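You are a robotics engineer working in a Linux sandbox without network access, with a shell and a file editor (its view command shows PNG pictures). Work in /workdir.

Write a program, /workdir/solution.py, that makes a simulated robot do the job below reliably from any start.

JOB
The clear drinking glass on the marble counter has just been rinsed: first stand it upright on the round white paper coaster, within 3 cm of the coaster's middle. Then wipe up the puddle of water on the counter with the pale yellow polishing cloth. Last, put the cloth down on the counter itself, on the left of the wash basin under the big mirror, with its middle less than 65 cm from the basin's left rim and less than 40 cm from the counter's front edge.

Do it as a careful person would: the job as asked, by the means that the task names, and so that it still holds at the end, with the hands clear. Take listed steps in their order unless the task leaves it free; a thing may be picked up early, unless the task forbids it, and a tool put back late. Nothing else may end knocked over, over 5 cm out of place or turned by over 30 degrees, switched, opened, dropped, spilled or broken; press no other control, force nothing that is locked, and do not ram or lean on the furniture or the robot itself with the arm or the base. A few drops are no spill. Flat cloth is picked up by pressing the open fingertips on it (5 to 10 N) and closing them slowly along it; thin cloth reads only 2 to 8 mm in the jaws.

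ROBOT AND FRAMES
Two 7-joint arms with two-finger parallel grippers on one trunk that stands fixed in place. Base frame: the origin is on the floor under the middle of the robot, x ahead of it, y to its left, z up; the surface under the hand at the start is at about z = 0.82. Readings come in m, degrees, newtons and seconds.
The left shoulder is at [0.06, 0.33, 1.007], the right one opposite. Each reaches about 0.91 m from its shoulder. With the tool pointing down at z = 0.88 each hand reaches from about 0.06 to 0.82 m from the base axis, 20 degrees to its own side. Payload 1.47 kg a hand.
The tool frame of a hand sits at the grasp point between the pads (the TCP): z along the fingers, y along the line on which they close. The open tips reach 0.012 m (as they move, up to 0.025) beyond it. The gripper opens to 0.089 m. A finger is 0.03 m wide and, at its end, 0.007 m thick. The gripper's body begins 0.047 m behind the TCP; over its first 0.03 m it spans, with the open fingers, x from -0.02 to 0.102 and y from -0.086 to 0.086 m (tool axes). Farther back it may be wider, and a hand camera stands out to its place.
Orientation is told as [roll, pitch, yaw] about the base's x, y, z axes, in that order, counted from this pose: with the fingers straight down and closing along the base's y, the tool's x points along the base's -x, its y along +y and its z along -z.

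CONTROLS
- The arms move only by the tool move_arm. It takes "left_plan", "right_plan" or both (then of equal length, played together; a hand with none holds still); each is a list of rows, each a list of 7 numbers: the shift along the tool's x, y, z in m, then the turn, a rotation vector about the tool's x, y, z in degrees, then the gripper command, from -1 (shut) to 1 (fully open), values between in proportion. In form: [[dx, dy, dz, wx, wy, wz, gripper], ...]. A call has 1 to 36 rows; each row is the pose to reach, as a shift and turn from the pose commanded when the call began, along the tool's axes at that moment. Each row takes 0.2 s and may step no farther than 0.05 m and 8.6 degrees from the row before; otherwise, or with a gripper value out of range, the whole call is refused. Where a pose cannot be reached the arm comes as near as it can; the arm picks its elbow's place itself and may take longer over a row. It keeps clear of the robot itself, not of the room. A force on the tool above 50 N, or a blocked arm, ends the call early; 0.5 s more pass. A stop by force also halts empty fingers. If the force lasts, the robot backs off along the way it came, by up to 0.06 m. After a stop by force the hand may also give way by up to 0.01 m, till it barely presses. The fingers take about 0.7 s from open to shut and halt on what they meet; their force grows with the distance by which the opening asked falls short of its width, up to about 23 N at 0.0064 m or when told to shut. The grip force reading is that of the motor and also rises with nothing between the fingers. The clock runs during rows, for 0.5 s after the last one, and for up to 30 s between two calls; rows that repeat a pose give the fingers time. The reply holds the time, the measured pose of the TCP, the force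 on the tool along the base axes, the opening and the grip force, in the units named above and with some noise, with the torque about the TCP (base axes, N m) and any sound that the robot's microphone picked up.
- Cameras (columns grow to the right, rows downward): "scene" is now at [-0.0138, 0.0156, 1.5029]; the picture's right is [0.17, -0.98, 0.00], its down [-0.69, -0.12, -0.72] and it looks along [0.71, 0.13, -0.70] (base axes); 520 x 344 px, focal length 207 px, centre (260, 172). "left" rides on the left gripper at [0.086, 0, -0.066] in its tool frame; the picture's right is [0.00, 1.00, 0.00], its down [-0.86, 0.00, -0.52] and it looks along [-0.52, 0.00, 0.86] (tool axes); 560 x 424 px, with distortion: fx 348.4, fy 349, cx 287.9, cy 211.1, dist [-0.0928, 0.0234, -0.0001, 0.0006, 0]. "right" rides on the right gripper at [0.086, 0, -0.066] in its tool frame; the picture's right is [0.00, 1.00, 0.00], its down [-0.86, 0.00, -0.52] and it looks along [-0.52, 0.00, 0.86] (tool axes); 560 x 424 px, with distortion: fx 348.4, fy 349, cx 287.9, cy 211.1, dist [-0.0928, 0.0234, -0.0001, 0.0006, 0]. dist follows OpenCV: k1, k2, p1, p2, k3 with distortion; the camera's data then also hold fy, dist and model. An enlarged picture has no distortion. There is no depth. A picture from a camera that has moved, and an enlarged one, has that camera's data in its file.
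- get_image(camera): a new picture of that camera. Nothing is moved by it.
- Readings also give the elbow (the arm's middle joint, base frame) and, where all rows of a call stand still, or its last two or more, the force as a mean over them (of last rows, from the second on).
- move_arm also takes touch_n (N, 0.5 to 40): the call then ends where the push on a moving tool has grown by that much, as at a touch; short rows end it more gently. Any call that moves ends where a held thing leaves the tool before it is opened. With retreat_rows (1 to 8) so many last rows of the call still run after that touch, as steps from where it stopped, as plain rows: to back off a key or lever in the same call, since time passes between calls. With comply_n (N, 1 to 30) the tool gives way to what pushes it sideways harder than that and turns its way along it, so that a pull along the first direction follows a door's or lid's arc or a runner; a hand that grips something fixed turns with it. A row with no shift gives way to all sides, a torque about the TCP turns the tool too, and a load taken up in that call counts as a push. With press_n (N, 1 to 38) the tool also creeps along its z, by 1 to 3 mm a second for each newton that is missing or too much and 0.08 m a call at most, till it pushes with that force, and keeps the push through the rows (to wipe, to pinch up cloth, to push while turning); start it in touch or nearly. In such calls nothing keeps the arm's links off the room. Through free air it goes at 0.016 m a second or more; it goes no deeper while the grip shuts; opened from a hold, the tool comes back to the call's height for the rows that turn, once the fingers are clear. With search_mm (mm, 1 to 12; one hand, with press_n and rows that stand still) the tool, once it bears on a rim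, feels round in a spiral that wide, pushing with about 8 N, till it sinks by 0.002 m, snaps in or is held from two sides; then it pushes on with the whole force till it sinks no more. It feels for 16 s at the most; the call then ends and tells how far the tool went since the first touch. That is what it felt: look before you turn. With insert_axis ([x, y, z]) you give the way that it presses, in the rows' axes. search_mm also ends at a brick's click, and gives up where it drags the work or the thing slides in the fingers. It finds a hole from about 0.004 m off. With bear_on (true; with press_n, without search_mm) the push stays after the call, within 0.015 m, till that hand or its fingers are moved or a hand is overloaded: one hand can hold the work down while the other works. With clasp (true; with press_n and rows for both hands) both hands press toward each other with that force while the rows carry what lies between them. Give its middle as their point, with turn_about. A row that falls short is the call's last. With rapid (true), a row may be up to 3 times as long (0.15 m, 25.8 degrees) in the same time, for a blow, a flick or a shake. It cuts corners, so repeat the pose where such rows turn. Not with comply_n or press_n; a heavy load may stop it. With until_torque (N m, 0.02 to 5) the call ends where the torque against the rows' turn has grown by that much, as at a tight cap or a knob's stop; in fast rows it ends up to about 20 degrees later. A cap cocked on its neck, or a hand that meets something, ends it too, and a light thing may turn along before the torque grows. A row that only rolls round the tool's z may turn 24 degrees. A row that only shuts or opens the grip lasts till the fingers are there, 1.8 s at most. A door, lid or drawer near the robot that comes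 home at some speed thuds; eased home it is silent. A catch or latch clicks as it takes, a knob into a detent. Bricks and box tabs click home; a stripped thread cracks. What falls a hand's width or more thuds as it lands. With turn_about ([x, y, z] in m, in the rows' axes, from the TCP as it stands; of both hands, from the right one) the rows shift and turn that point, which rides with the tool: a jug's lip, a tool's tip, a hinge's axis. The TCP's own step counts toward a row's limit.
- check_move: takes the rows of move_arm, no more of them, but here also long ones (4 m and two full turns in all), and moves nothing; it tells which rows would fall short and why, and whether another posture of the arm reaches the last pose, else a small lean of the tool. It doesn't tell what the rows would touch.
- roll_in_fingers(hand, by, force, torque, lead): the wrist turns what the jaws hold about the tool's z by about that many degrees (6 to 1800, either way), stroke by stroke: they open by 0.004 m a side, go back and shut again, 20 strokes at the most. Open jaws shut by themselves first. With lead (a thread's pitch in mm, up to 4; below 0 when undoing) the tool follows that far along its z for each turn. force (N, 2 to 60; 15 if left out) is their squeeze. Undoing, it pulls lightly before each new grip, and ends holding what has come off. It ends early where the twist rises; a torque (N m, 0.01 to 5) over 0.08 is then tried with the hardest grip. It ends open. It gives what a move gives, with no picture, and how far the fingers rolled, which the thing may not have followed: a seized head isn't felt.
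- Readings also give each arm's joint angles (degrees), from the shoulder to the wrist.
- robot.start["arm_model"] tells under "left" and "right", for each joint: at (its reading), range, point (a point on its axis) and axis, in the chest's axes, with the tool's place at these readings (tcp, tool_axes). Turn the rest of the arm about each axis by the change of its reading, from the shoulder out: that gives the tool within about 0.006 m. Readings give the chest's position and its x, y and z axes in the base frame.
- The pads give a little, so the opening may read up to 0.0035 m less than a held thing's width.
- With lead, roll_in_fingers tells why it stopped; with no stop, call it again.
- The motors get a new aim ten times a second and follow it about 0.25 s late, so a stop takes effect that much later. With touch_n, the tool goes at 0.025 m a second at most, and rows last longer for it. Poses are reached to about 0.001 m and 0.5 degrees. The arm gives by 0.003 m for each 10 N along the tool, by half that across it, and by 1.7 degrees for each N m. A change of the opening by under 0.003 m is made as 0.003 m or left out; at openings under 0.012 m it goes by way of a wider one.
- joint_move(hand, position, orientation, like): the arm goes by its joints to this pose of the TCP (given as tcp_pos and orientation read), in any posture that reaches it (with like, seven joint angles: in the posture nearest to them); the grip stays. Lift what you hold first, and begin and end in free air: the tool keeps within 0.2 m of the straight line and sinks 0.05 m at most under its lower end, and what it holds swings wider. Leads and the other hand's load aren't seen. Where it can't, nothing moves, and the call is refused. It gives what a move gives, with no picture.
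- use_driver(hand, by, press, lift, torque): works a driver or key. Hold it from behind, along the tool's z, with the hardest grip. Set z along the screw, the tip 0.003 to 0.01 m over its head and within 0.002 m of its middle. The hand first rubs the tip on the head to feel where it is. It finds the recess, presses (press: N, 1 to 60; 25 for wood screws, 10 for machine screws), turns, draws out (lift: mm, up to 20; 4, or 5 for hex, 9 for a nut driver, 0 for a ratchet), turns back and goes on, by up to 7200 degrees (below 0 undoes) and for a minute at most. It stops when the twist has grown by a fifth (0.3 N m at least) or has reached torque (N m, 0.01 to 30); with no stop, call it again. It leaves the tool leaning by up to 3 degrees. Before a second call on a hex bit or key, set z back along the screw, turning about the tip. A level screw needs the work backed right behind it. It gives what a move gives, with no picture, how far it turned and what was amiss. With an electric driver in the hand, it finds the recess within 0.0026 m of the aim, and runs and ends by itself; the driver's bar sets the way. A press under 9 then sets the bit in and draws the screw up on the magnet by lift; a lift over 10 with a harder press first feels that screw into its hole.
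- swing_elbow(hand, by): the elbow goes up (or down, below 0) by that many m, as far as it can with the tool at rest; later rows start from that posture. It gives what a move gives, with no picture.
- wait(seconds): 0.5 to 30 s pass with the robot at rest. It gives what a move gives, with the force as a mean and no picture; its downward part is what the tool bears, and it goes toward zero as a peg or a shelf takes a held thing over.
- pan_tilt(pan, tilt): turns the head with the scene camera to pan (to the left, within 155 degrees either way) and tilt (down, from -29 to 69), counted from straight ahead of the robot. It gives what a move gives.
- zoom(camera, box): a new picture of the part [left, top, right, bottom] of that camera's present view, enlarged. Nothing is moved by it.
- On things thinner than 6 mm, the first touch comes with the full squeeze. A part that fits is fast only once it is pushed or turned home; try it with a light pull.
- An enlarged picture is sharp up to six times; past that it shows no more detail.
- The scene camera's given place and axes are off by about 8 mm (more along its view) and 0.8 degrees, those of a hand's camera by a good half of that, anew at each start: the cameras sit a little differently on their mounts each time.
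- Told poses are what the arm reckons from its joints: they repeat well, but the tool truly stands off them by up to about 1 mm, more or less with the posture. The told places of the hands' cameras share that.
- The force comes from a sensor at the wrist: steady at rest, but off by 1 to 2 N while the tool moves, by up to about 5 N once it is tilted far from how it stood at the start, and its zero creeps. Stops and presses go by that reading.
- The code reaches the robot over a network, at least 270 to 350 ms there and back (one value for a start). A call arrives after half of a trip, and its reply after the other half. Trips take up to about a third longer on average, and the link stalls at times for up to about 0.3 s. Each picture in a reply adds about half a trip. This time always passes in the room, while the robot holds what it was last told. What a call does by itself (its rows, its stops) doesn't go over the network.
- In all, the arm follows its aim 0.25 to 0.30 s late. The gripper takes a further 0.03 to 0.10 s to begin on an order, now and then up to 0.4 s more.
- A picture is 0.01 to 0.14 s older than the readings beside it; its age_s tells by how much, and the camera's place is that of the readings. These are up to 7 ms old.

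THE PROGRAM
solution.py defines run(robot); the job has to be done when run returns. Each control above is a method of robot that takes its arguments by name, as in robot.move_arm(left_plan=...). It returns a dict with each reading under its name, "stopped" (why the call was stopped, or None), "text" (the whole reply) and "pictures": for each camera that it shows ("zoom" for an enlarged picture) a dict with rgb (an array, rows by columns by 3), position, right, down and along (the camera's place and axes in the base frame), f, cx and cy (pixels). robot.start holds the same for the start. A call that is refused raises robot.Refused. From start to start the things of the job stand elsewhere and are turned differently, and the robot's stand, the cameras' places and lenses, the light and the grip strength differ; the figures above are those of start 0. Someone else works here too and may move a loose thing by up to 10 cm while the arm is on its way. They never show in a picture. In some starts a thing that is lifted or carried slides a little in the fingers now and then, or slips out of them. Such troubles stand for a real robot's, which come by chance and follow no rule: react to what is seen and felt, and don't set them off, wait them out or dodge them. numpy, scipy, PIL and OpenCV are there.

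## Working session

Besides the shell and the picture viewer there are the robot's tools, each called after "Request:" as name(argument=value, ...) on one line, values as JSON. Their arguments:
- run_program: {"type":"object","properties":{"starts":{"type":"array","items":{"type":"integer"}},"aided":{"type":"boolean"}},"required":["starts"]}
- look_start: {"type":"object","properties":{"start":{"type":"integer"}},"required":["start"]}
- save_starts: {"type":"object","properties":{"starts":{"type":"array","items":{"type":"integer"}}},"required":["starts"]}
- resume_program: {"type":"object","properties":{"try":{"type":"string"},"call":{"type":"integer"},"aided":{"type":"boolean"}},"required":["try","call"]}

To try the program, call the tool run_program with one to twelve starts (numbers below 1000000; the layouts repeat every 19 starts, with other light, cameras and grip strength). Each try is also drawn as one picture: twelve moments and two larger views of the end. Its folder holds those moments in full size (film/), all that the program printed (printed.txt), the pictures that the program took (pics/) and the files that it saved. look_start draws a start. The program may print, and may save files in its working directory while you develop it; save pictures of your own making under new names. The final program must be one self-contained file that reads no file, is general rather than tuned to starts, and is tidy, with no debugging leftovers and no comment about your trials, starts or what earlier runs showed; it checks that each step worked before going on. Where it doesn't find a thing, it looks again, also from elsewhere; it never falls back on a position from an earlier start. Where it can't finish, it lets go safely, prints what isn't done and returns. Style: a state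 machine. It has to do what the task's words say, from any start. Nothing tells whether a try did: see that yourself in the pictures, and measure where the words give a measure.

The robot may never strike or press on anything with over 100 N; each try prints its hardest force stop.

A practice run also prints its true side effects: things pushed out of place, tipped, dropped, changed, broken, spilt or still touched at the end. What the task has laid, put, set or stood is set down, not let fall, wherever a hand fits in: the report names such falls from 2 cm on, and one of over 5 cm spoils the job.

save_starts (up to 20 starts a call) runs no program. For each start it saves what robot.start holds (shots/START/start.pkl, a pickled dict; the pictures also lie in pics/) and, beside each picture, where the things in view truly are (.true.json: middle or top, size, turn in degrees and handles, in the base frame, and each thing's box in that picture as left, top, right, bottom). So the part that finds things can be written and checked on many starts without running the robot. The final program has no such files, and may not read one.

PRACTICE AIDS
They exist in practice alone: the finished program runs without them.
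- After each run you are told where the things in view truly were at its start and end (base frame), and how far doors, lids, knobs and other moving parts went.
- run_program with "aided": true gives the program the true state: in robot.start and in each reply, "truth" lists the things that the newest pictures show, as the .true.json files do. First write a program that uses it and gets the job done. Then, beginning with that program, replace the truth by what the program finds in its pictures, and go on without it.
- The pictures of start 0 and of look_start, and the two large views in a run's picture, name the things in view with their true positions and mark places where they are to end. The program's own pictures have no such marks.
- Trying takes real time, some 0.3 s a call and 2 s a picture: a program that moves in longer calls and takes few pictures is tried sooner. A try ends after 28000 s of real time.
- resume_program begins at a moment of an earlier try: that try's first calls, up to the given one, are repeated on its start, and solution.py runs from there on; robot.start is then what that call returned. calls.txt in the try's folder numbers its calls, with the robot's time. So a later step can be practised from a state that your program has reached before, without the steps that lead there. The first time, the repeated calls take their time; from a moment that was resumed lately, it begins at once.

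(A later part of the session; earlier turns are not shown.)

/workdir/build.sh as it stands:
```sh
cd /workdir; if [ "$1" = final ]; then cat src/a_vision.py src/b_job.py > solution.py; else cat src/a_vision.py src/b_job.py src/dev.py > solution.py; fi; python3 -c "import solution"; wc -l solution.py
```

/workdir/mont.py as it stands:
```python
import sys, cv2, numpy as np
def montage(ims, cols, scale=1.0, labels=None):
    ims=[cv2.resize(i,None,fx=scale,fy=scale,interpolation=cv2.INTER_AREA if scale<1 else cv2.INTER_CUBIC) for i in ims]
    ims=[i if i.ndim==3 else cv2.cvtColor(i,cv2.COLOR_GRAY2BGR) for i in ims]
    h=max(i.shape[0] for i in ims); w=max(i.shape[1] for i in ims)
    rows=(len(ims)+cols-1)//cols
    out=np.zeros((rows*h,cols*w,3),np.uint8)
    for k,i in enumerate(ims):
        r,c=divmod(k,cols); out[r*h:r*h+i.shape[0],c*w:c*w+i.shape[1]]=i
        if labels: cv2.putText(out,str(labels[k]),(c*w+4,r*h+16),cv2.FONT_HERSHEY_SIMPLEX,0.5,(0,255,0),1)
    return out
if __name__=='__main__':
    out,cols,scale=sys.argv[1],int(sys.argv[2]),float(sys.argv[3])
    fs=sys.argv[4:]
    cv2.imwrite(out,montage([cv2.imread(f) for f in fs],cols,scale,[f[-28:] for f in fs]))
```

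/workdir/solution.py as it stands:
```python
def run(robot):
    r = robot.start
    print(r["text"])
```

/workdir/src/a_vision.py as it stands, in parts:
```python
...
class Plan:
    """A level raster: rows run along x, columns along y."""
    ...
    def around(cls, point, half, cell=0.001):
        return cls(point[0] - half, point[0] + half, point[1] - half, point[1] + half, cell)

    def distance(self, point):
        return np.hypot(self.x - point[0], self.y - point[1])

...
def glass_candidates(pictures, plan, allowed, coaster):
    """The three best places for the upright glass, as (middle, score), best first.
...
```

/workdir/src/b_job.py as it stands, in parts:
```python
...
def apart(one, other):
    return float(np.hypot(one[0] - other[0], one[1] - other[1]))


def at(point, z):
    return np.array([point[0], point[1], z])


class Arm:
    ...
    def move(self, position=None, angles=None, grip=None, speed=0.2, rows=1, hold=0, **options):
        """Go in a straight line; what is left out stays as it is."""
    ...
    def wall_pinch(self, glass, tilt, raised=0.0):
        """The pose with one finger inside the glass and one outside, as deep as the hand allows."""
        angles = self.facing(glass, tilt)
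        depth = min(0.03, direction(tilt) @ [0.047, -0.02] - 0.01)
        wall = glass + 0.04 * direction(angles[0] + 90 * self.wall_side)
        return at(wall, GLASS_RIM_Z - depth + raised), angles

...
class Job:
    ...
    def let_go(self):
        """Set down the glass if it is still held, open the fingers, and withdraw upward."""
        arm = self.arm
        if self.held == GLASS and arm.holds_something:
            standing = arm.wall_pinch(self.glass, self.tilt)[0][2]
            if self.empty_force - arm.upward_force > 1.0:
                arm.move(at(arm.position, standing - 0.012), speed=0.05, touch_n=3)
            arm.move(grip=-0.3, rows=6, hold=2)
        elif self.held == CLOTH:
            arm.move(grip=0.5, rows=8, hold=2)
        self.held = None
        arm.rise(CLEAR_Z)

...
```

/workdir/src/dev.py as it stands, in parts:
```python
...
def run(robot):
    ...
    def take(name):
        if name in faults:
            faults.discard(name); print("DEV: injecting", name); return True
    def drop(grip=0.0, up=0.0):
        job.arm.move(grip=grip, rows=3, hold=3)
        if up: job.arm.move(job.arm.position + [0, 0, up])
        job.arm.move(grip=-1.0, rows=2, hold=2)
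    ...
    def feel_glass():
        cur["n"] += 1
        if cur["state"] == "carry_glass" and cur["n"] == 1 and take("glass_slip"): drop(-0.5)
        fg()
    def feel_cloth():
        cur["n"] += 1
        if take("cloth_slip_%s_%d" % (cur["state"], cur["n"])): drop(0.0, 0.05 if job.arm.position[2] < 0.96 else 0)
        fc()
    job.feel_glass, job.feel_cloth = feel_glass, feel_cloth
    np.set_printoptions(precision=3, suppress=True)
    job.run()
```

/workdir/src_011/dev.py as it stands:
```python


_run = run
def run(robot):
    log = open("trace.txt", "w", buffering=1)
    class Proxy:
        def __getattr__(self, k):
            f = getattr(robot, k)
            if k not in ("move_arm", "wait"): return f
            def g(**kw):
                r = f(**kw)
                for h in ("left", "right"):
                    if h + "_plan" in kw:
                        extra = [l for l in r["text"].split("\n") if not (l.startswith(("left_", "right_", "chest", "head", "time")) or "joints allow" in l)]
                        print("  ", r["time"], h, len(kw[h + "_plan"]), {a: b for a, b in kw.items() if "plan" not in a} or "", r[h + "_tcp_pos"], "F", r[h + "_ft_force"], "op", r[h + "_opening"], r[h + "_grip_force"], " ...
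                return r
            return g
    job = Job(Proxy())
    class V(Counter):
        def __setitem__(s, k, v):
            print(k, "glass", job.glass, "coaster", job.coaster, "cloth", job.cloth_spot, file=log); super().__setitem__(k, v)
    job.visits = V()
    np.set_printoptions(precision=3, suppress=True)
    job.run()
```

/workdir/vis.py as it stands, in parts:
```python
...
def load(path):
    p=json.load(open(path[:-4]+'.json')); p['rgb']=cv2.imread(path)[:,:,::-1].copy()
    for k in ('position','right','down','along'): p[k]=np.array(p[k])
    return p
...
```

Request:
resume_program(try="016_start7669", call=19)

```text
start 7669: the program ran to its end; ended at 33 s after 0 calls; force stops 0; side effects: glass is still touched; picture: runs/019_start7669/film.png
truly, at the start (base frame, m): drinking glass middle [0.478, -0.045, 0.864], turned -104.0 degrees; right coaster top [0.622, 0.179, 0.82], turned -161.0 degrees; polishing cloth middle [0.771, -0.058, 0.919], its own corners [[0.862, 0.049, 0.921], [0.864, -0.166, 0.921], [0.859, -0.171, 0.918], [0.899, 0.071, 0.918]], 54% lying open; wash counter top [0.46, 0.08, 0.82], turned -90.0 degrees; paper coaster middle [0.622, 0.179, 0.82], turned 178.0 degrees; top supply drawer middle [0.464, 0.14, 0.643], slid to 0.0 (shut 0.0, open 0.36)
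truly, at the end (base frame, m): drinking glass middle [0.484, -0.054, 0.886], turned -89.0 degrees; right coaster top [0.622, 0.179, 0.82], turned -161.0 degrees; polishing cloth middle [0.771, -0.058, 0.919], its own corners [[0.862, 0.049, 0.921], [0.864, -0.166, 0.921], [0.859, -0.171, 0.918], [0.899, 0.071, 0.918]], 54% lying open; wash counter top [0.46, 0.08, 0.82], turned -90.0 degrees; paper coaster middle [0.622, 0.179, 0.82], turned 178.0 degrees; bamboo box drawer middle [0.752, -0.046, 0.853], slid to 0.0 (shut 0.0, open 0.15); bamboo box middle [0.789, -0.046, 0.868], turned -90.0 degrees; top supply drawer middle [0.464, 0.14, 0.643], slid to 0.0 (shut 0.0, open 0.36); soap dish middle [0.775, -0.305, 0.826], turned -108.0 degrees; guest soap middle [0.784, -0.303, 0.835], turned -60.0 degrees; bamboo tissue holder middle [0.939, 0.033, 0.875], turned -90.0 degrees
truly, parts that move: top supply drawer slides from 0 (shut) to 360 (open) mm: 0 at the start, 0 to 0 on the way, 0 at the end; bamboo box drawer slides from 0 (shut) to 150 (open) mm: 0 at the start, 0 to 0 on the way, 0 at the end
time: 32.7
left_tcp_pos: [0.508, -0.0233, 0.9023]
left_orientation: [-0.1, 15.0, 137.6]
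left_ft_force: [0.0, 0.4, -3.4]
left_wrist_torque: [0.02, -0.07, -0.01]
left_opening: 0.0076
left_grip_force: 23.2
left_joint angles: [50.1, 14.0, -12.6, 115.8, 6.9, 35.7, -9.3]
left_elbow: [0.1459, 0.2448, 1.2789]
right_tcp_pos: [0.3, -0.6699, 1.1303]
right_orientation: [0.0, -0.1, 125.1]
right_ft_force: [-0.1, 0.1, 0.2]
right_wrist_torque: [-0.01, -0.01, 0.0]
right_opening: 0.0888
right_grip_force: 0.1
right_joint angles: [-15.6, -13.2, -33.5, 101.4, -7.2, 89.8, 6.6]
right_elbow: [0.0292, -0.351, 1.302]
left joints allow a turn about the tool's z of: [170.0, -220.0]
chest position: [0.0001, -0.0001, 1.0072]
chest axes: [[1.0, 0.0, -0.0001], [0.0, 1.0, 0.0], [0.0001, 0.0, 1.0]]
head pan, tilt: [0.0, 51.9]
```

Request:
resume_program(try="016_start7669", call=20)

```text
start 7669: the program ran to its end; ended at 34 s after 0 calls; force stops 0; side effects: glass is still touched; picture: runs/020_start7669/film.png
truly, at the start (base frame, m): drinking glass middle [0.478, -0.045, 0.864], turned -104.0 degrees; right coaster top [0.622, 0.179, 0.82], turned -161.0 degrees; polishing cloth middle [0.771, -0.058, 0.919], its own corners [[0.862, 0.049, 0.921], [0.864, -0.166, 0.921], [0.859, -0.171, 0.918], [0.899, 0.071, 0.918]], 54% lying open; wash counter top [0.46, 0.08, 0.82], turned -90.0 degrees; paper coaster middle [0.622, 0.179, 0.82], turned 178.0 degrees; top supply drawer middle [0.464, 0.14, 0.643], slid to 0.0 (shut 0.0, open 0.36)
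truly, at the end (base frame, m): drinking glass middle [0.483, -0.053, 0.887], turned -89.0 degrees; right coaster top [0.622, 0.179, 0.82], turned -161.0 degrees; polishing cloth middle [0.771, -0.058, 0.919], its own corners [[0.862, 0.049, 0.921], [0.864, -0.166, 0.921], [0.859, -0.171, 0.918], [0.899, 0.071, 0.918]], 54% lying open; wash counter top [0.46, 0.08, 0.82], turned -90.0 degrees; paper coaster middle [0.622, 0.179, 0.82], turned 178.0 degrees; bamboo box drawer middle [0.752, -0.046, 0.853], slid to 0.0 (shut 0.0, open 0.15); bamboo box middle [0.789, -0.046, 0.868], turned -90.0 degrees; top supply drawer middle [0.464, 0.14, 0.643], slid to 0.0 (shut 0.0, open 0.36); soap dish middle [0.775, -0.305, 0.826], turned -108.0 degrees; guest soap middle [0.784, -0.303, 0.835], turned -60.0 degrees; bamboo tissue holder middle [0.939, 0.033, 0.875], turned -90.0 degrees
truly, parts that move: top supply drawer slides from 0 (shut) to 360 (open) mm: 0 at the start, 0 to 0 on the way, 0 at the end; bamboo box drawer slides from 0 (shut) to 150 (open) mm: 0 at the start, 0 to 0 on the way, 0 at the end
time: 34.1
left_tcp_pos: [0.508, -0.0234, 0.9021]
left_orientation: [-0.1, 15.0, 137.6]
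left_ft_force: [0.0, 0.4, -3.2]
left_mean force: [-0.02, 0.45, -3.2]
left_wrist_torque: [0.03, -0.08, -0.01]
left_opening: 0.008
left_grip_force: 22.5
left_joint angles: [50.1, 14.0, -12.6, 115.9, 6.9, 35.7, -9.2]
left_elbow: [0.146, 0.2451, 1.279]
right_tcp_pos: [0.3, -0.6701, 1.1303]
right_orientation: [0.0, -0.1, 125.1]
right_ft_force: [0.0, 0.1, 0.2]
right_mean force: [0.0, 0.08, 0.11]
right_wrist_torque: [-0.02, -0.01, -0.01]
right_opening: 0.0888
right_grip_force: 0.1
right_joint angles: [-15.6, -13.3, -33.5, 101.4, -7.2, 89.8, 6.6]
right_elbow: [0.0291, -0.351, 1.3021]
chest position: [0.0001, -0.0001, 1.0072]
chest axes: [[1.0, 0.0, 0.0], [0.0, 1.0, 0.0], [0.0, 0.0, 1.0]]
head pan, tilt: [0.0, 51.9]
```

Request:
resume_program(try="016_start7669", call=22)

```text
start 7669: the program ran to its end; ended at 39 s after 0 calls; force stops 0; side effects: none; picture: runs/021_start7669/film.png
truly, at the start (base frame, m): drinking glass middle [0.478, -0.045, 0.864], turned -104.0 degrees; right coaster top [0.622, 0.179, 0.82], turned -161.0 degrees; polishing cloth middle [0.771, -0.058, 0.919], its own corners [[0.862, 0.049, 0.921], [0.864, -0.166, 0.921], [0.859, -0.171, 0.918], [0.899, 0.071, 0.918]], 54% lying open; wash counter top [0.46, 0.08, 0.82], turned -90.0 degrees; paper coaster middle [0.622, 0.179, 0.82], turned 178.0 degrees; top supply drawer middle [0.464, 0.14, 0.643], slid to 0.0 (shut 0.0, open 0.36)
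truly, at the end (base frame, m): drinking glass middle [0.486, -0.052, 0.864], turned -91.0 degrees; right coaster top [0.622, 0.179, 0.82], turned -161.0 degrees; polishing cloth middle [0.771, -0.058, 0.919], its own corners [[0.862, 0.049, 0.921], [0.864, -0.166, 0.921], [0.859, -0.171, 0.918], [0.899, 0.071, 0.918]], 54% lying open; wash counter top [0.46, 0.08, 0.82], turned -90.0 degrees; bamboo box drawer middle [0.752, -0.046, 0.853], slid to 0.0 (shut 0.0, open 0.15); paper coaster middle [0.622, 0.179, 0.82], turned 178.0 degrees; bamboo box middle [0.789, -0.046, 0.868], turned -90.0 degrees; top supply drawer middle [0.464, 0.14, 0.643], slid to 0.0 (shut 0.0, open 0.36); soap dish middle [0.775, -0.305, 0.826], turned -108.0 degrees; guest soap middle [0.784, -0.303, 0.835], turned -60.0 degrees
truly, parts that move: top supply drawer slides from 0 (shut) to 360 (open) mm: 0 at the start, 0 to 0 on the way, 0 at the end; bamboo box drawer slides from 0 (shut) to 150 (open) mm: 0 at the start, 0 to 0 on the way, 0 at the end
time: 38.8
left_tcp_pos: [0.508, -0.0234, 0.9699]
left_orientation: [-0.2, 15.2, 137.6]
left_ft_force: [-0.2, 0.5, -0.2]
left_wrist_torque: [-0.1, -0.03, -0.01]
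left_opening: 0.0308
left_grip_force: 0.1
left_joint angles: [50.1, 8.9, -12.7, 110.6, 4.1, 45.5, -7.0]
left_elbow: [0.1299, 0.2638, 1.2889]
right_tcp_pos: [0.3, -0.6698, 1.1303]
right_orientation: [0.0, -0.1, 125.1]
right_ft_force: [0.0, 0.1, 0.1]
right_wrist_torque: [-0.03, -0.02, -0.01]
right_opening: 0.0888
right_grip_force: 0.1
right_joint angles: [-15.6, -13.3, -33.5, 101.4, -7.2, 89.8, 6.6]
right_elbow: [0.0292, -0.351, 1.302]
left joints allow a turn about the tool's z of: [170.0, -210.0]
chest position: [0.0001, -0.0001, 1.0072]
chest axes: [[1.0, 0.0, 0.0], [0.0, 1.0, 0.0], [0.0, 0.0, 1.0]]
head pan, tilt: [0.0, 51.9]
```

```bash
cd /workdir && sh build.sh && ls runs/016_start7669/film && cat runs/016_start7669/printed.txt
```

```text
1071 solution.py
00_0s.png
01_18s.png
02_30s.png
03_45s.png
04_59s.png
05_76s.png
06_87s.png
07_103s.png
08_120s.png
09_161s.png
10_184s.png
11_208s.png
grasp_glass: the glass does not hang in the fingers
After wiping, 0% of the puddle's outline shows.
The cloth lies 0.17 m from the rim and 0.18 m from the edge.
All done.
```

Request:
run_program(starts=[7669])

```text
start 7669: the program ran to its end; ended at 167 s after 77 calls; force stops 0; side effects: none; picture: runs/022_start7669/film.png
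truly, at the start (base frame, m): drinking glass middle [0.478, -0.045, 0.864], turned -104.0 degrees; right coaster top [0.622, 0.179, 0.82], turned -161.0 degrees; polishing cloth middle [0.771, -0.058, 0.919], its own corners [[0.862, 0.049, 0.921], [0.864, -0.166, 0.921], [0.859, -0.171, 0.918], [0.899, 0.071, 0.918]], 54% lying open; wash counter top [0.46, 0.08, 0.82], turned -90.0 degrees; paper coaster middle [0.622, 0.179, 0.82], turned 178.0 degrees; top supply drawer middle [0.464, 0.14, 0.643], slid to 0.0 (shut 0.0, open 0.36)
truly, at the end (base frame, m): drinking glass middle [0.629, 0.177, 0.864], turned -63.0 degrees; right coaster top [0.622, 0.179, 0.82], turned -161.0 degrees; polishing cloth middle [0.436, -0.113, 0.835], its own corners [[0.519, -0.055, 0.825], [0.492, -0.111, 0.821], [0.487, -0.093, 0.822], [0.541, -0.037, 0.822]], 23% lying open; wash counter top [0.46, 0.08, 0.82], turned -90.0 degrees
truly, parts that move: top supply drawer slides from 0 (shut) to 360 (open) mm: 0 at the start, 0 to 0 on the way, 0 at the end; bamboo box drawer slides from 0 (shut) to 150 (open) mm: 0 at the start, 0 to 0 on the way, 0 at the end; mirror light button slides from 0 (shut) to 4 (open) mm: -0 at the start, -0 to -0 on the way, -0 at the end; middle supply drawer slides from 0 (shut) to 360 (open) mm: 0 at the start, 0 to 0 on the way, 0 at the end
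After wiping, 0% of the puddle's outline shows.
The cloth lies 0.16 m from the rim and 0.18 m from the edge.
All done.
```

```bash
cd /workdir && cp tmp/final_016.py solution.py; cut -c1-230 runs/022_start7669/trace.txt | sed -n 1,40p; sed -n 10,32p runs/022_start7669/calls.txt; cat runs/016_start7669/pics/017_left.json; echo; cat runs/022_start7669/pics/017_left.json
```

```text
unfold glass None coaster None cloth None
   7.5 left 34  [0.3002, 0.6704, 1.1297] F [0.0, 0.3, -0.6] op 0.0888 0.1 q [7, -19, -50, 101, -14, 91, 13] 
   7.5 right 34  [0.3, -0.6701, 1.1302] F [0.0, 0.0, -0.3] op 0.0888 0.1 q [-16, -13, -34, 101, -7, 90, 7] 
survey glass None coaster None cloth None
sight_coaster glass None coaster [0.6   0.163] cloth None
   17.7 left 15  [0.5628, 0.1731, 0.9989] F [-0.4, 0.7, 0.0] op 0.0888 0.0 q [39, -9, -21, 133, -7, 24, 6] 
sight_glass glass None coaster [0.627 0.176] cloth None
   20.2 left 6  [0.4315, -0.026, 0.9988] F [0.2, 0.6, 0.0] op 0.0888 0.1 q [51, -11, -7, 136, -4, 24, 3] 
grasp_glass glass [ 0.476 -0.058] coaster [0.627 0.176] cloth None
   22.4 left 3  [0.5033, -0.0296, 0.9595] F [-0.2, -0.2, 0.1] op 0.0484 0.1 q [49, 10, -11, 111, 5, 44, -8] 
   27.1 left 6 {'touch_n': 5} [0.5092, -0.0235, 0.8777] F [-0.2, 0.3, 0.1] op 0.0484 0.1 q [51, 16, -13, 117, 9, 32, -10] 
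   29.2 left 3  [0.5091, -0.0238, 0.8781] F [-0.5, 0.0, 0.0] op 0.0196 0.2 q [51, 16, -13, 117, 9, 32, -10] 
   30.7 left 2  [0.5088, -0.0239, 0.8782] F [-0.5, -0.1, 0.4] op 0.008 22.4 q [50, 16, -13, 117, 9, 32, -11] 
   32.4 left 4  [0.5091, -0.0245, 0.9026] F [-0.1, 0.5, -3.3] op 0.008 22.7 q [51, 14, -14, 116, 7, 36, -9] 
carry_glass glass [ 0.482 -0.054] coaster [0.627 0.176] cloth None
   34.5 left 5  [0.5525, 0.0557, 0.9033] F [-0.3, 0.2, -3.3] op 0.008 23.3 q [45, 13, -17, 117, 8, 36, -10] 
   37.2 left 5  [0.5945, 0.1356, 0.9027] F [-0.2, 0.3, -3.2] op 0.008 23.3 q [39, 14, -20, 116, 10, 36, -11] 
   39.1 left 5  [0.6377, 0.215, 0.9026] F [-0.2, 0.3, -3.5] op 0.008 22.7 q [35, 18, -26, 111, 15, 38, -15] 
set_glass glass [0.627 0.176] coaster [0.625 0.175] cloth None
   42.0 left 4 {'touch_n': 3} [0.6372, 0.2143, 0.8788] F [-0.3, 0.2, -2.2] op 0.008 22.5 q [34, 20, -24, 112, 17, 35, -16] stopped in row 4 (left hand): the force on the tool changed by as much as was asked; the commanded pose now
   44.4 left 8  [0.6372, 0.2143, 0.879] F [-0.2, 0.4, -0.3] op 0.0308 0.1 q [34, 20, -24, 113, 17, 34, -16] 
   46.3 left 5  [0.6378, 0.2145, 0.9697] F [-0.2, 0.6, -0.6] op 0.0308 0.0 q [35, 14, -26, 106, 10, 47, -11] 
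check_glass glass [0.627 0.176] coaster [0.625 0.175] cloth None
   47.9 left 3  [0.5903, 0.1858, 0.9793] F [-0.5, 0.5, -0.5] op 0.0884 0.0 q [40, -3, -25, 130, -4, 21, 3] 
sight_puddle glass [0.631 0.171] coaster [0.626 0.176] cloth None
   53.6 left 15  [0.3029, 0.6717, 1.1297] F [0.3, 0.3, 0.0] op 0.0884 0.0 q [9, -18, -52, 100, -15, 91, 13] 
   61.7 right 18  [0.338, 0.0095, 0.9983] F [-0.1, -0.9, 0.3] op 0.0888 0.1 q [36, -27, 15, 149, 14, 27, -10] 
   63.4 right 2  [0.3034, 0.0363, 0.9989] F [0.0, -1.2, -0.1] op 0.0888 0.1 q [40, -27, 17, 149, 16, 27, -12] 
sight_cloth glass [0.631 0.171] coaster [0.626 0.176] cloth None
   67.0 right 10  [0.6587, -0.059, 1.0983] F [-0.3, -0.5, 0.3] op 0.0888 0.0 q [20, 12, 6, 92, -2, 44, 1] 
pinch_cloth glass [0.631 0.171] coaster [0.626 0.176] cloth [ 0.72  -0.059  0.905]
   70.0 right 4  [0.7188, -0.059, 0.9697] F [-0.2, 0.0, 0.1] op 0.0888 0.1 q [26, 29, -2, 88, -13, 35, 26] 
   73.4 right 11 {'touch_n': 4} [0.7202, -0.0577, 0.9384] F [-0.3, -0.1, 1.8] op 0.0888 0.0 q [26, 31, -3, 90, -14, 30, 28] stopped in row 5 (right hand): the force on the tool changed by as much as was asked; the commanded pose n
   75.1 right 4 {'press_n': 7} [0.7215, -0.0575, 0.9378] F [-2.0, -0.9, 5.9] op 0.0888 0.3 q [26, 32, -3, 90, -14, 30, 28] 
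   79.5 right 17 {'press_n': 7} [0.7197, -0.0575, 0.9486] F [1.9, 0.3, 8.8] op 0.014 1.7 q [26, 30, -3, 90, -14, 31, 27] 
   85.6 right 2  [0.7193, -0.0574, 0.9486] F [0.4, 0.2, 9.1] op 0.0088 10.7 q [26, 30, -3, 90, -14, 31, 28] 
   87.9 right 3  [0.7188, -0.058, 0.9501] F [-0.2, -0.1, 1.4] op 0.018 0.0 q [26, 30, -3, 90, -14, 31, 28] 
   89.6 right 2  [0.7189, -0.058, 0.9502] F [0.3, 0.0, 1.5] op 0.0076 18.7 q [26, 30, -3, 90, -14, 31, 28] 
   93.0 right 12  [0.7202, -0.0581, 1.1596] F [-0.3, -0.1, 0.1] op 0.0072 18.6 q [25, 31, -1, 55, -9, 66, 20] 
wipe glass [0.631 0.171] coaster [0.626 0.176] cloth [ 0.72  -0.059  0.905]
10 17.7 s move_arm
11 18.0 s get_image
12 20.2 s move_arm
13 20.6 s get_image
14 22.4 s move_arm
15 22.7 s get_image
16 27.1 s move_arm
17 29.2 s move_arm
18 30.7 s move_arm
19 32.4 s move_arm
20 34.5 s move_arm
21 37.2 s move_arm
22 39.1 s move_arm
23 39.5 s get_image
24 42.0 s move_arm
25 44.4 s move_arm
26 46.3 s move_arm
27 47.9 s move_arm
28 48.2 s get_image
29 48.6 s zoom
30 53.6 s move_arm
31 53.9 s get_image
32 54.3 s zoom
{"position": [0.5567, -0.0617, 1.0453], "right": [-0.6685, -0.7437, -0.0007], "down": [-0.7143, 0.6417, 0.2794], "along": [-0.2073, 0.1872, -0.9602], "f": 348.4, "cx": 287.9, "cy": 211.1, "fy": 349.0, "dist": [-0.0928, 0.0234, -0.0001, 0.0006, 0], "model": "radial", "age_s": 0.042}
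{"position": [0.5506, -0.0747, 1.046], "right": [-0.6883, -0.7255, 0.0022], "down": [-0.6974, 0.6625, 0.2733], "along": [-0.1997, 0.1866, -0.9619], "f": 348.4, "cx": 287.9, "cy": 211.1, "fy": 349.0, "dist": [-0.0928, 0.0234, -0.0001, 0.0006, 0], "model": "radial", "age_s": 0.028}
```

```bash
cd /workdir && cat > tmp/scan.py <<'E'
import glob,re,numpy as np
hover=[];lift=[]
for f in sorted(glob.glob('runs/*/trace.txt')):
    L=open(f).read().split('\n')
    for i,l in enumerate(L):
        if "'touch_n': 5" in l and i>0:
            m=re.search(r'F \[(.*?)\]',L[i-1])
            if m: hover.append((float(m.group(1).split(',')[2]),f))
        if l.startswith('carry_glass') and not L[i-2].startswith('carry'):
            m=re.search(r'F \[(.*?)\] op (\S+) (\S+)',L[i-1])
            if m: lift.append((float(m.group(1).split(',')[2]),float(m.group(2)),float(m.group(3)),f))
h=np.array([x[0] for x in hover]); print('hover',len(h),h.mean(),h.std(),sorted(hover)[:4],sorted(hover)[-3:])
h=np.array([x[0] for x in lift]); print('lift',len(h),h.mean(),h.std(),sorted(lift)[:3],sorted(lift)[-5:])
print(sorted(x[2] for x in lift))
E
python3 tmp/scan.py
cat > tmp/g.py <<'E'
import sys; sys.path.insert(0,'src'); sys.path.insert(0,'.')
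from a_vision import *
from vis import load
for n in ('015','017','042','044'):
    p=load('runs/016_start7669/pics/%s_left.png'%n); g=np.array([0.48,-0.05]); pl=Plan.around(g,0.15)
    print(n,[(np.round(m,3),round(s,2)) for m,s in glass_candidates([p],pl,pl.distance(g)<0.09,None)[:2]])
E
python3 tmp/g.py; python3 mont.py tmp/m.png 2 1.0 runs/016_start7669/pics/017_left.png runs/016_start7669/pics/044_left.png runs/016_start7669/pics/042_left.png runs/016_start7669/pics/055_left.png
```

```text
hover 48 -0.03333333333333333 0.35843021946010944 [(-1.2, 'runs/011_start35/trace.txt'), (-0.7, 'runs/010_start17/trace.txt'), (-0.4, 'runs/011_start19/trace.txt'), (-0.4, 'runs/011_start21/trace.txt')] [(0.6, 'runs/010_start18/trace.txt'), (0.7, 'runs/011_start31/trace.txt'), (0.8, 'runs/014_start48/trace.txt')]
lift 50 -3.1240000000000006 0.28883213117657114 [(-3.8, 0.0081, 20.4, 'runs/011_start35/trace.txt'), (-3.6, 0.0067, 28.3, 'runs/010_start17/trace.txt'), (-3.6, 0.0079, 27.0, 'runs/013_start43/trace.txt')] [(-2.7, 0.0079, 27.2, 'runs/013_start43/trace.txt'), (-2.7, 0.0105, 27.7, 'runs/013_start45/trace.txt'), (-2.6, 0.0084, 21.8, 'runs/010_start18/trace.txt'), (-2.6, 0.0109, 25.7, 'runs/013_start44/trace.txt'), (-2.5, 0.0082, 27.5, 'runs/011_start26/trace.txt')]
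[20.4, 21.8, 21.8, 22.0, 22.5, 22.7, 24.1, 24.2, 24.2, 25.1, 25.2, 25.7, 27.0, 27.0, 27.1, 27.2, 27.4, 27.5, 27.5, 27.5, 27.5, 27.5, 27.6, 27.7, 27.7, 27.7, 27.7, 27.7, 27.7, 27.7, 27.7, 27.8, 27.8, 27.9, 27.9, 27.9, 28.0, 28.0, 28.0, 28.0, 28.0, 28.2, 28.2, 28.2, 28.3, 28.3, 28.4, 28.4, 28.4, 28.5]
015 [(array([ 0.482, -0.047]), 0.19), (array([ 0.452, -0.055]), 0.08)]
017 [(array([ 0.481, -0.054]), 0.21), (array([ 0.534, -0.116]), 0.08)]
042 [(array([ 0.489, -0.071]), 0.15), (array([ 0.473, -0.044]), 0.09)]
044 [(array([ 0.483, -0.06 ]), 0.2), (array([ 0.477, -0.027]), 0.07)]
```

View /workdir/tmp/m.png

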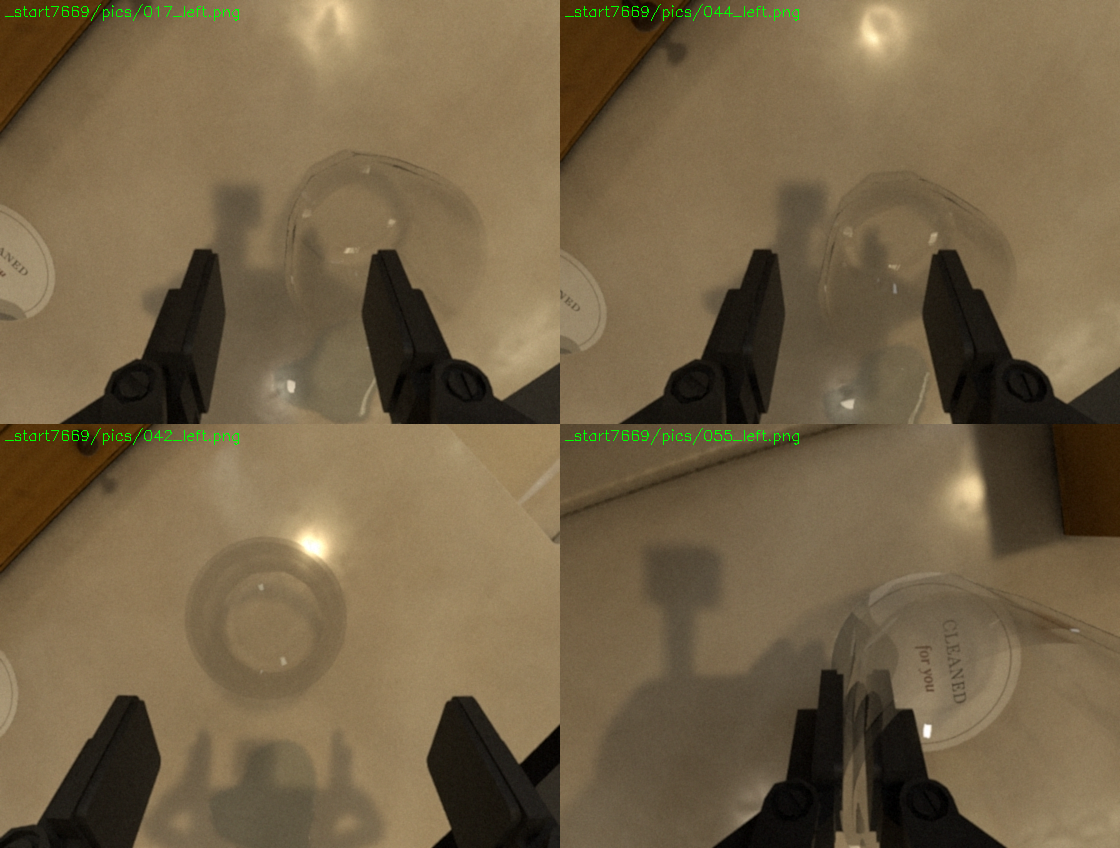

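```bash
cd /workdir && cp -r src src_016 && python3 - <<'E'
s=open('src/b_job.py').read()
old='''            standing = arm.wall_pinch(self.glass, self.tilt)[0][2]
            if self.empty_force - arm.upward_force > 1.0:
                arm.move(at(arm.position, standing - 0.012), speed=0.05, touch_n=3)
'''
new='''            standing = arm.wall_pinch(self.glass, self.tilt)[0][2]
            arm.move(at(arm.position, standing - 0.012), speed=0.05, touch_n=3)
'''
assert old in s
open('src/b_job.py','w').write(s.replace(old,new))
s=open('src/dev.py').read()
old='''drop(-0.5)
        fg()
'''
new='''drop(-0.5)
        fg()
        d = apart(job.glass, job.coaster)
        if 0.02 < d < 0.125 and take("slip_last_leg"): drop(-0.7)
        if 0.125 < d < 0.245 and take("slip_leg_before"): drop(-0.7)
'''
assert old in s
s=s.replace(old,new)
old='''    np.set_printoptions'''
new='''    if "glass_only" in faults: job.sight_puddle = lambda: None
    np.set_printoptions'''
s=s.replace(old,new)
open('src/dev.py','w').write(s)
E
sh build.sh; mkdir -p tmp/faults; for i in 1 2 3; do echo "slip_last_leg glass_only" > tmp/faults/a$i; done; for i in 1 2 3; do echo "slip_leg_before glass_only" > tmp/faults/b$i; done
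```

```text
1074 solution.py
```

Request:
run_program(starts=[0,1,2,3,4,5])

```text
start 0: the program ran to its end; ended at 65 s after 38 calls; force stops 0; side effects: none; picture: runs/023_start0/film.png
truly, at the start (base frame, m): drinking glass middle [0.649, -0.193, 0.864], turned -151.0 degrees; right coaster top [0.589, 0.187, 0.82], turned -131.0 degrees; polishing cloth middle [0.821, -0.108, 0.919], its own corners [[0.912, -0.001, 0.921], [0.914, -0.216, 0.921], [0.909, -0.221, 0.918], [0.949, 0.021, 0.918]], 54% lying open; wash counter top [0.51, 0.03, 0.82], turned -90.0 degrees; paper coaster middle [0.589, 0.187, 0.82], turned -151.0 degrees; top supply drawer middle [0.514, 0.09, 0.643], slid to 0.0 (shut 0.0, open 0.36)
truly, at the end (base frame, m): drinking glass middle [0.589, 0.195, 0.864], turned -107.0 degrees; right coaster top [0.584, 0.201, 0.82], turned -129.0 degrees; polishing cloth middle [0.821, -0.108, 0.919], its own corners [[0.912, -0.001, 0.921], [0.914, -0.216, 0.921], [0.909, -0.221, 0.918], [0.949, 0.021, 0.918]], 54% lying open; wash counter top [0.51, 0.03, 0.82], turned -90.0 degrees
truly, parts that move: top supply drawer slides from 0 (shut) to 360 (open) mm: 0 at the start, 0 to 0 on the way, 0 at the end; bamboo box drawer slides from 0 (shut) to 150 (open) mm: 0 at the start, 0 to 0 on the way, 0 at the end; mirror light button slides from 0 (shut) to 4 (open) mm: -0 at the start, -0 to -0 on the way, -0 at the end
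DEV FAULT: slip_last_leg glass_only
DEV: injecting slip_last_leg
carry_glass: the glass does not hang in the fingers
Not done: wipe up the puddle; put the cloth down left of the basin.

start 1: the program ran to its end; ended at 98 s after 57 calls; force stops 0; side effects: none; picture: runs/023_start1/film.png
truly, at the start (base frame, m): drinking glass middle [0.409, -0.205, 0.864], turned 83.0 degrees; right coaster top [0.643, 0.266, 0.82], turned -43.0 degrees; polishing cloth middle [0.771, -0.108, 0.919], its own corners [[0.862, -0.001, 0.921], [0.864, -0.215, 0.921], [0.859, -0.22, 0.918], [0.899, 0.022, 0.918]], 54% lying open; wash counter top [0.46, 0.03, 0.82], turned -90.0 degrees; paper coaster middle [0.643, 0.266, 0.82], turned -64.0 degrees; bamboo box drawer middle [0.752, -0.095, 0.853], slid to 0.0 (shut 0.0, open 0.15); bamboo box middle [0.79, -0.095, 0.868], turned -90.0 degrees
truly, at the end (base frame, m): drinking glass middle [0.651, 0.265, 0.864], turned 153.0 degrees; right coaster top [0.643, 0.266, 0.82], turned -43.0 degrees; polishing cloth middle [0.771, -0.108, 0.919], its own corners [[0.862, -0.001, 0.921], [0.864, -0.215, 0.921], [0.859, -0.22, 0.918], [0.899, 0.022, 0.918]], 54% lying open; wash counter top [0.46, 0.03, 0.82], turned -90.0 degrees; hair dryer middle [0.686, 0.745, 0.857], turned -90.0 degrees
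truly, parts that move: bamboo box drawer slides from 0 (shut) to 150 (open) mm: 0 at the start, 0 to 0 on the way, 0 at the end; mirror light button slides from 0 (shut) to 4 (open) mm: -0 at the start, -0 to -0 on the way, -0 at the end; top supply drawer slides from 0 (shut) to 360 (open) mm: 0 at the start, 0 to 0 on the way, 0 at the end
DEV FAULT: slip_leg_before glass_only
DEV: injecting slip_leg_before
carry_glass: the glass does not hang in the fingers
Not done: wipe up the puddle; put the cloth down left of the basin.

start 2: the program ran to its end; ended at 106 s after 63 calls; force stops 0; side effects: coaster was pushed out of place; picture: runs/023_start2/film.png
truly, at the start (base frame, m): drinking glass middle [0.632, -0.153, 0.864], turned -15.0 degrees; right coaster top [0.646, 0.399, 0.82], turned -177.0 degrees; polishing cloth middle [0.871, -0.058, 0.919], its own corners [[0.962, 0.049, 0.921], [0.964, -0.166, 0.921], [0.959, -0.171, 0.918], [0.999, 0.071, 0.918]], 54% lying open; wash counter top [0.56, 0.08, 0.82], turned -90.0 degrees
truly, at the end (base frame, m): drinking glass middle [0.634, 0.486, 0.864], turned 40.0 degrees; right coaster top [0.634, 0.487, 0.82], turned -177.0 degrees; polishing cloth middle [0.871, -0.058, 0.919], its own corners [[0.962, 0.049, 0.921], [0.964, -0.166, 0.921], [0.959, -0.171, 0.918], [0.999, 0.071, 0.918]], 54% lying open; wash counter top [0.56, 0.08, 0.82], turned -90.0 degrees
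truly, parts that move: top supply drawer slides from 0 (shut) to 360 (open) mm: 0 at the start, 0 to 0 on the way, 0 at the end; bamboo box drawer slides from 0 (shut) to 150 (open) mm: 0 at the start, 0 to 0 on the way, 0 at the end; wash basin stopper turns from 0 (shut) to 90 (open) degrees: 90 at the start, 90 to 90 on the way, 90 at the end; mirror light button slides from 0 (shut) to 4 (open) mm: -0 at the start, -0 to -0 on the way, -0 at the end
DEV FAULT: slip_last_leg glass_only
The glass is not under the hand; looking again.
DEV: injecting slip_last_leg
carry_glass: the glass does not hang in the fingers
Not done: wipe up the puddle; put the cloth down left of the basin.

start 3: the program ran to its end; ended at 138 s after 75 calls; force stops 0; side effects: none; picture: runs/023_start3/film.png
truly, at the start (base frame, m): drinking glass middle [0.544, -0.218, 0.864], turned -150.0 degrees; right coaster top [0.404, 0.305, 0.82], turned -103.0 degrees; polishing cloth middle [0.821, -0.058, 0.919], its own corners [[0.912, 0.049, 0.921], [0.914, -0.166, 0.921], [0.909, -0.171, 0.918], [0.949, 0.071, 0.918]], 54% lying open; wash counter top [0.51, 0.08, 0.82], turned -90.0 degrees; paper coaster middle [0.404, 0.305, 0.82], turned -124.0 degrees; basin tap knob middle [0.848, -0.64, 0.879], turned to 0.0 degrees (shut 0.0, open 90.0)
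truly, at the end (base frame, m): drinking glass middle [0.403, 0.307, 0.864], turned -103.0 degrees; right coaster top [0.404, 0.305, 0.82], turned -103.0 degrees; polishing cloth middle [0.821, -0.058, 0.919], its own corners [[0.912, 0.049, 0.921], [0.914, -0.166, 0.921], [0.909, -0.171, 0.918], [0.949, 0.071, 0.918]], 54% lying open; wash counter top [0.51, 0.08, 0.82], turned -90.0 degrees
truly, parts that move: basin tap knob turns from 0 (shut) to 90 (open) degrees: 0 at the start, 0 to 0 on the way, 0 at the end; top supply drawer slides from 0 (shut) to 360 (open) mm: 0 at the start, 0 to 0 on the way, 0 at the end; bamboo box drawer slides from 0 (shut) to 150 (open) mm: 0 at the start, 0 to 0 on the way, 0 at the end
DEV FAULT: slip_leg_before glass_only
DEV: injecting slip_leg_before
carry_glass: the glass does not hang in the fingers
grasp_glass: a finger met something on its way into the glass
Not done: wipe up the puddle; put the cloth down left of the basin.

start 4: the program ran to its end; ended at 113 s after 62 calls; force stops 0; side effects: none; picture: runs/023_start4/film.png
truly, at the start (base frame, m): drinking glass middle [0.516, -0.131, 0.864], turned 16.0 degrees; right coaster top [0.459, 0.213, 0.82], turned 99.0 degrees; polishing cloth middle [0.771, -0.158, 0.919], its own corners [[0.862, -0.051, 0.921], [0.864, -0.266, 0.921], [0.859, -0.271, 0.918], [0.899, -0.029, 0.918]], 54% lying open; wash counter top [0.46, -0.02, 0.82], turned -90.0 degrees; paper coaster middle [0.459, 0.213, 0.82], turned 78.0 degrees; bamboo box drawer middle [0.752, -0.146, 0.853], slid to 0.0 (shut 0.0, open 0.15); bamboo box middle [0.789, -0.146, 0.868], turned -90.0 degrees; top supply drawer middle [0.464, 0.04, 0.643], slid to 0.0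 (shut 0.0, open 0.36)
truly, at the end (base frame, m): drinking glass middle [0.457, 0.214, 0.864], turned 46.0 degrees; right coaster top [0.459, 0.213, 0.82], turned 99.0 degrees; polishing cloth middle [0.771, -0.158, 0.919], its own corners [[0.862, -0.051, 0.921], [0.864, -0.266, 0.921], [0.859, -0.271, 0.918], [0.899, -0.029, 0.918]], 54% lying open; wash counter top [0.46, -0.02, 0.82], turned -90.0 degrees; hair dryer middle [0.686, 0.695, 0.857], turned -90.0 degrees
truly, parts that move: bamboo box drawer slides from 0 (shut) to 150 (open) mm: 0 at the start, 0 to 0 on the way, 0 at the end; top supply drawer slides from 0 (shut) to 360 (open) mm: 0 at the start, 0 to 0 on the way, 0 at the end; mirror light button slides from 0 (shut) to 4 (open) mm: -0 at the start, -0 to -0 on the way, -0 at the end
DEV FAULT: slip_leg_before glass_only
The glass is not under the hand; looking again.
DEV: injecting slip_leg_before
carry_glass: the glass does not hang in the fingers
Not done: wipe up the puddle; put the cloth down left of the basin.

start 5: the program ran to its end; ended at 100 s after 57 calls; force stops 0; side effects: coaster was pushed out of place; picture: runs/023_start5/film.png
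truly, at the start (base frame, m): drinking glass middle [0.466, -0.334, 0.864], turned -91.0 degrees; right coaster top [0.478, 0.105, 0.82], turned 8.0 degrees; polishing cloth middle [0.871, -0.158, 0.919], its own corners [[0.962, -0.051, 0.921], [0.964, -0.266, 0.921], [0.959, -0.271, 0.918], [0.999, -0.029, 0.918]], 54% lying open; wash counter top [0.56, -0.02, 0.82], turned -90.0 degrees; paper coaster middle [0.478, 0.105, 0.82], turned -12.0 degrees; top supply drawer middle [0.564, 0.04, 0.643], slid to 0.0 (shut 0.0, open 0.36)
truly, at the end (base frame, m): drinking glass middle [0.481, 0.175, 0.864], turned -21.0 degrees; right coaster top [0.478, 0.173, 0.82], turned 5.0 degrees; polishing cloth middle [0.871, -0.158, 0.919], its own corners [[0.962, -0.051, 0.921], [0.964, -0.266, 0.921], [0.959, -0.271, 0.918], [0.999, -0.029, 0.918]], 54% lying open; wash counter top [0.56, -0.02, 0.82], turned -90.0 degrees
truly, parts that move: top supply drawer slides from 0 (shut) to 360 (open) mm: 0 at the start, 0 to 0 on the way, 0 at the end; bamboo box drawer slides from 0 (shut) to 150 (open) mm: 0 at the start, 0 to 0 on the way, 0 at the end; wash basin stopper turns from 0 (shut) to 90 (open) degrees: 90 at the start, 90 to 90 on the way, 90 at the end
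DEV FAULT: slip_last_leg glass_only
DEV: injecting slip_last_leg
carry_glass: the glass does not hang in the fingers
Not done: wipe up the puddle; put the cloth down left of the basin.
```

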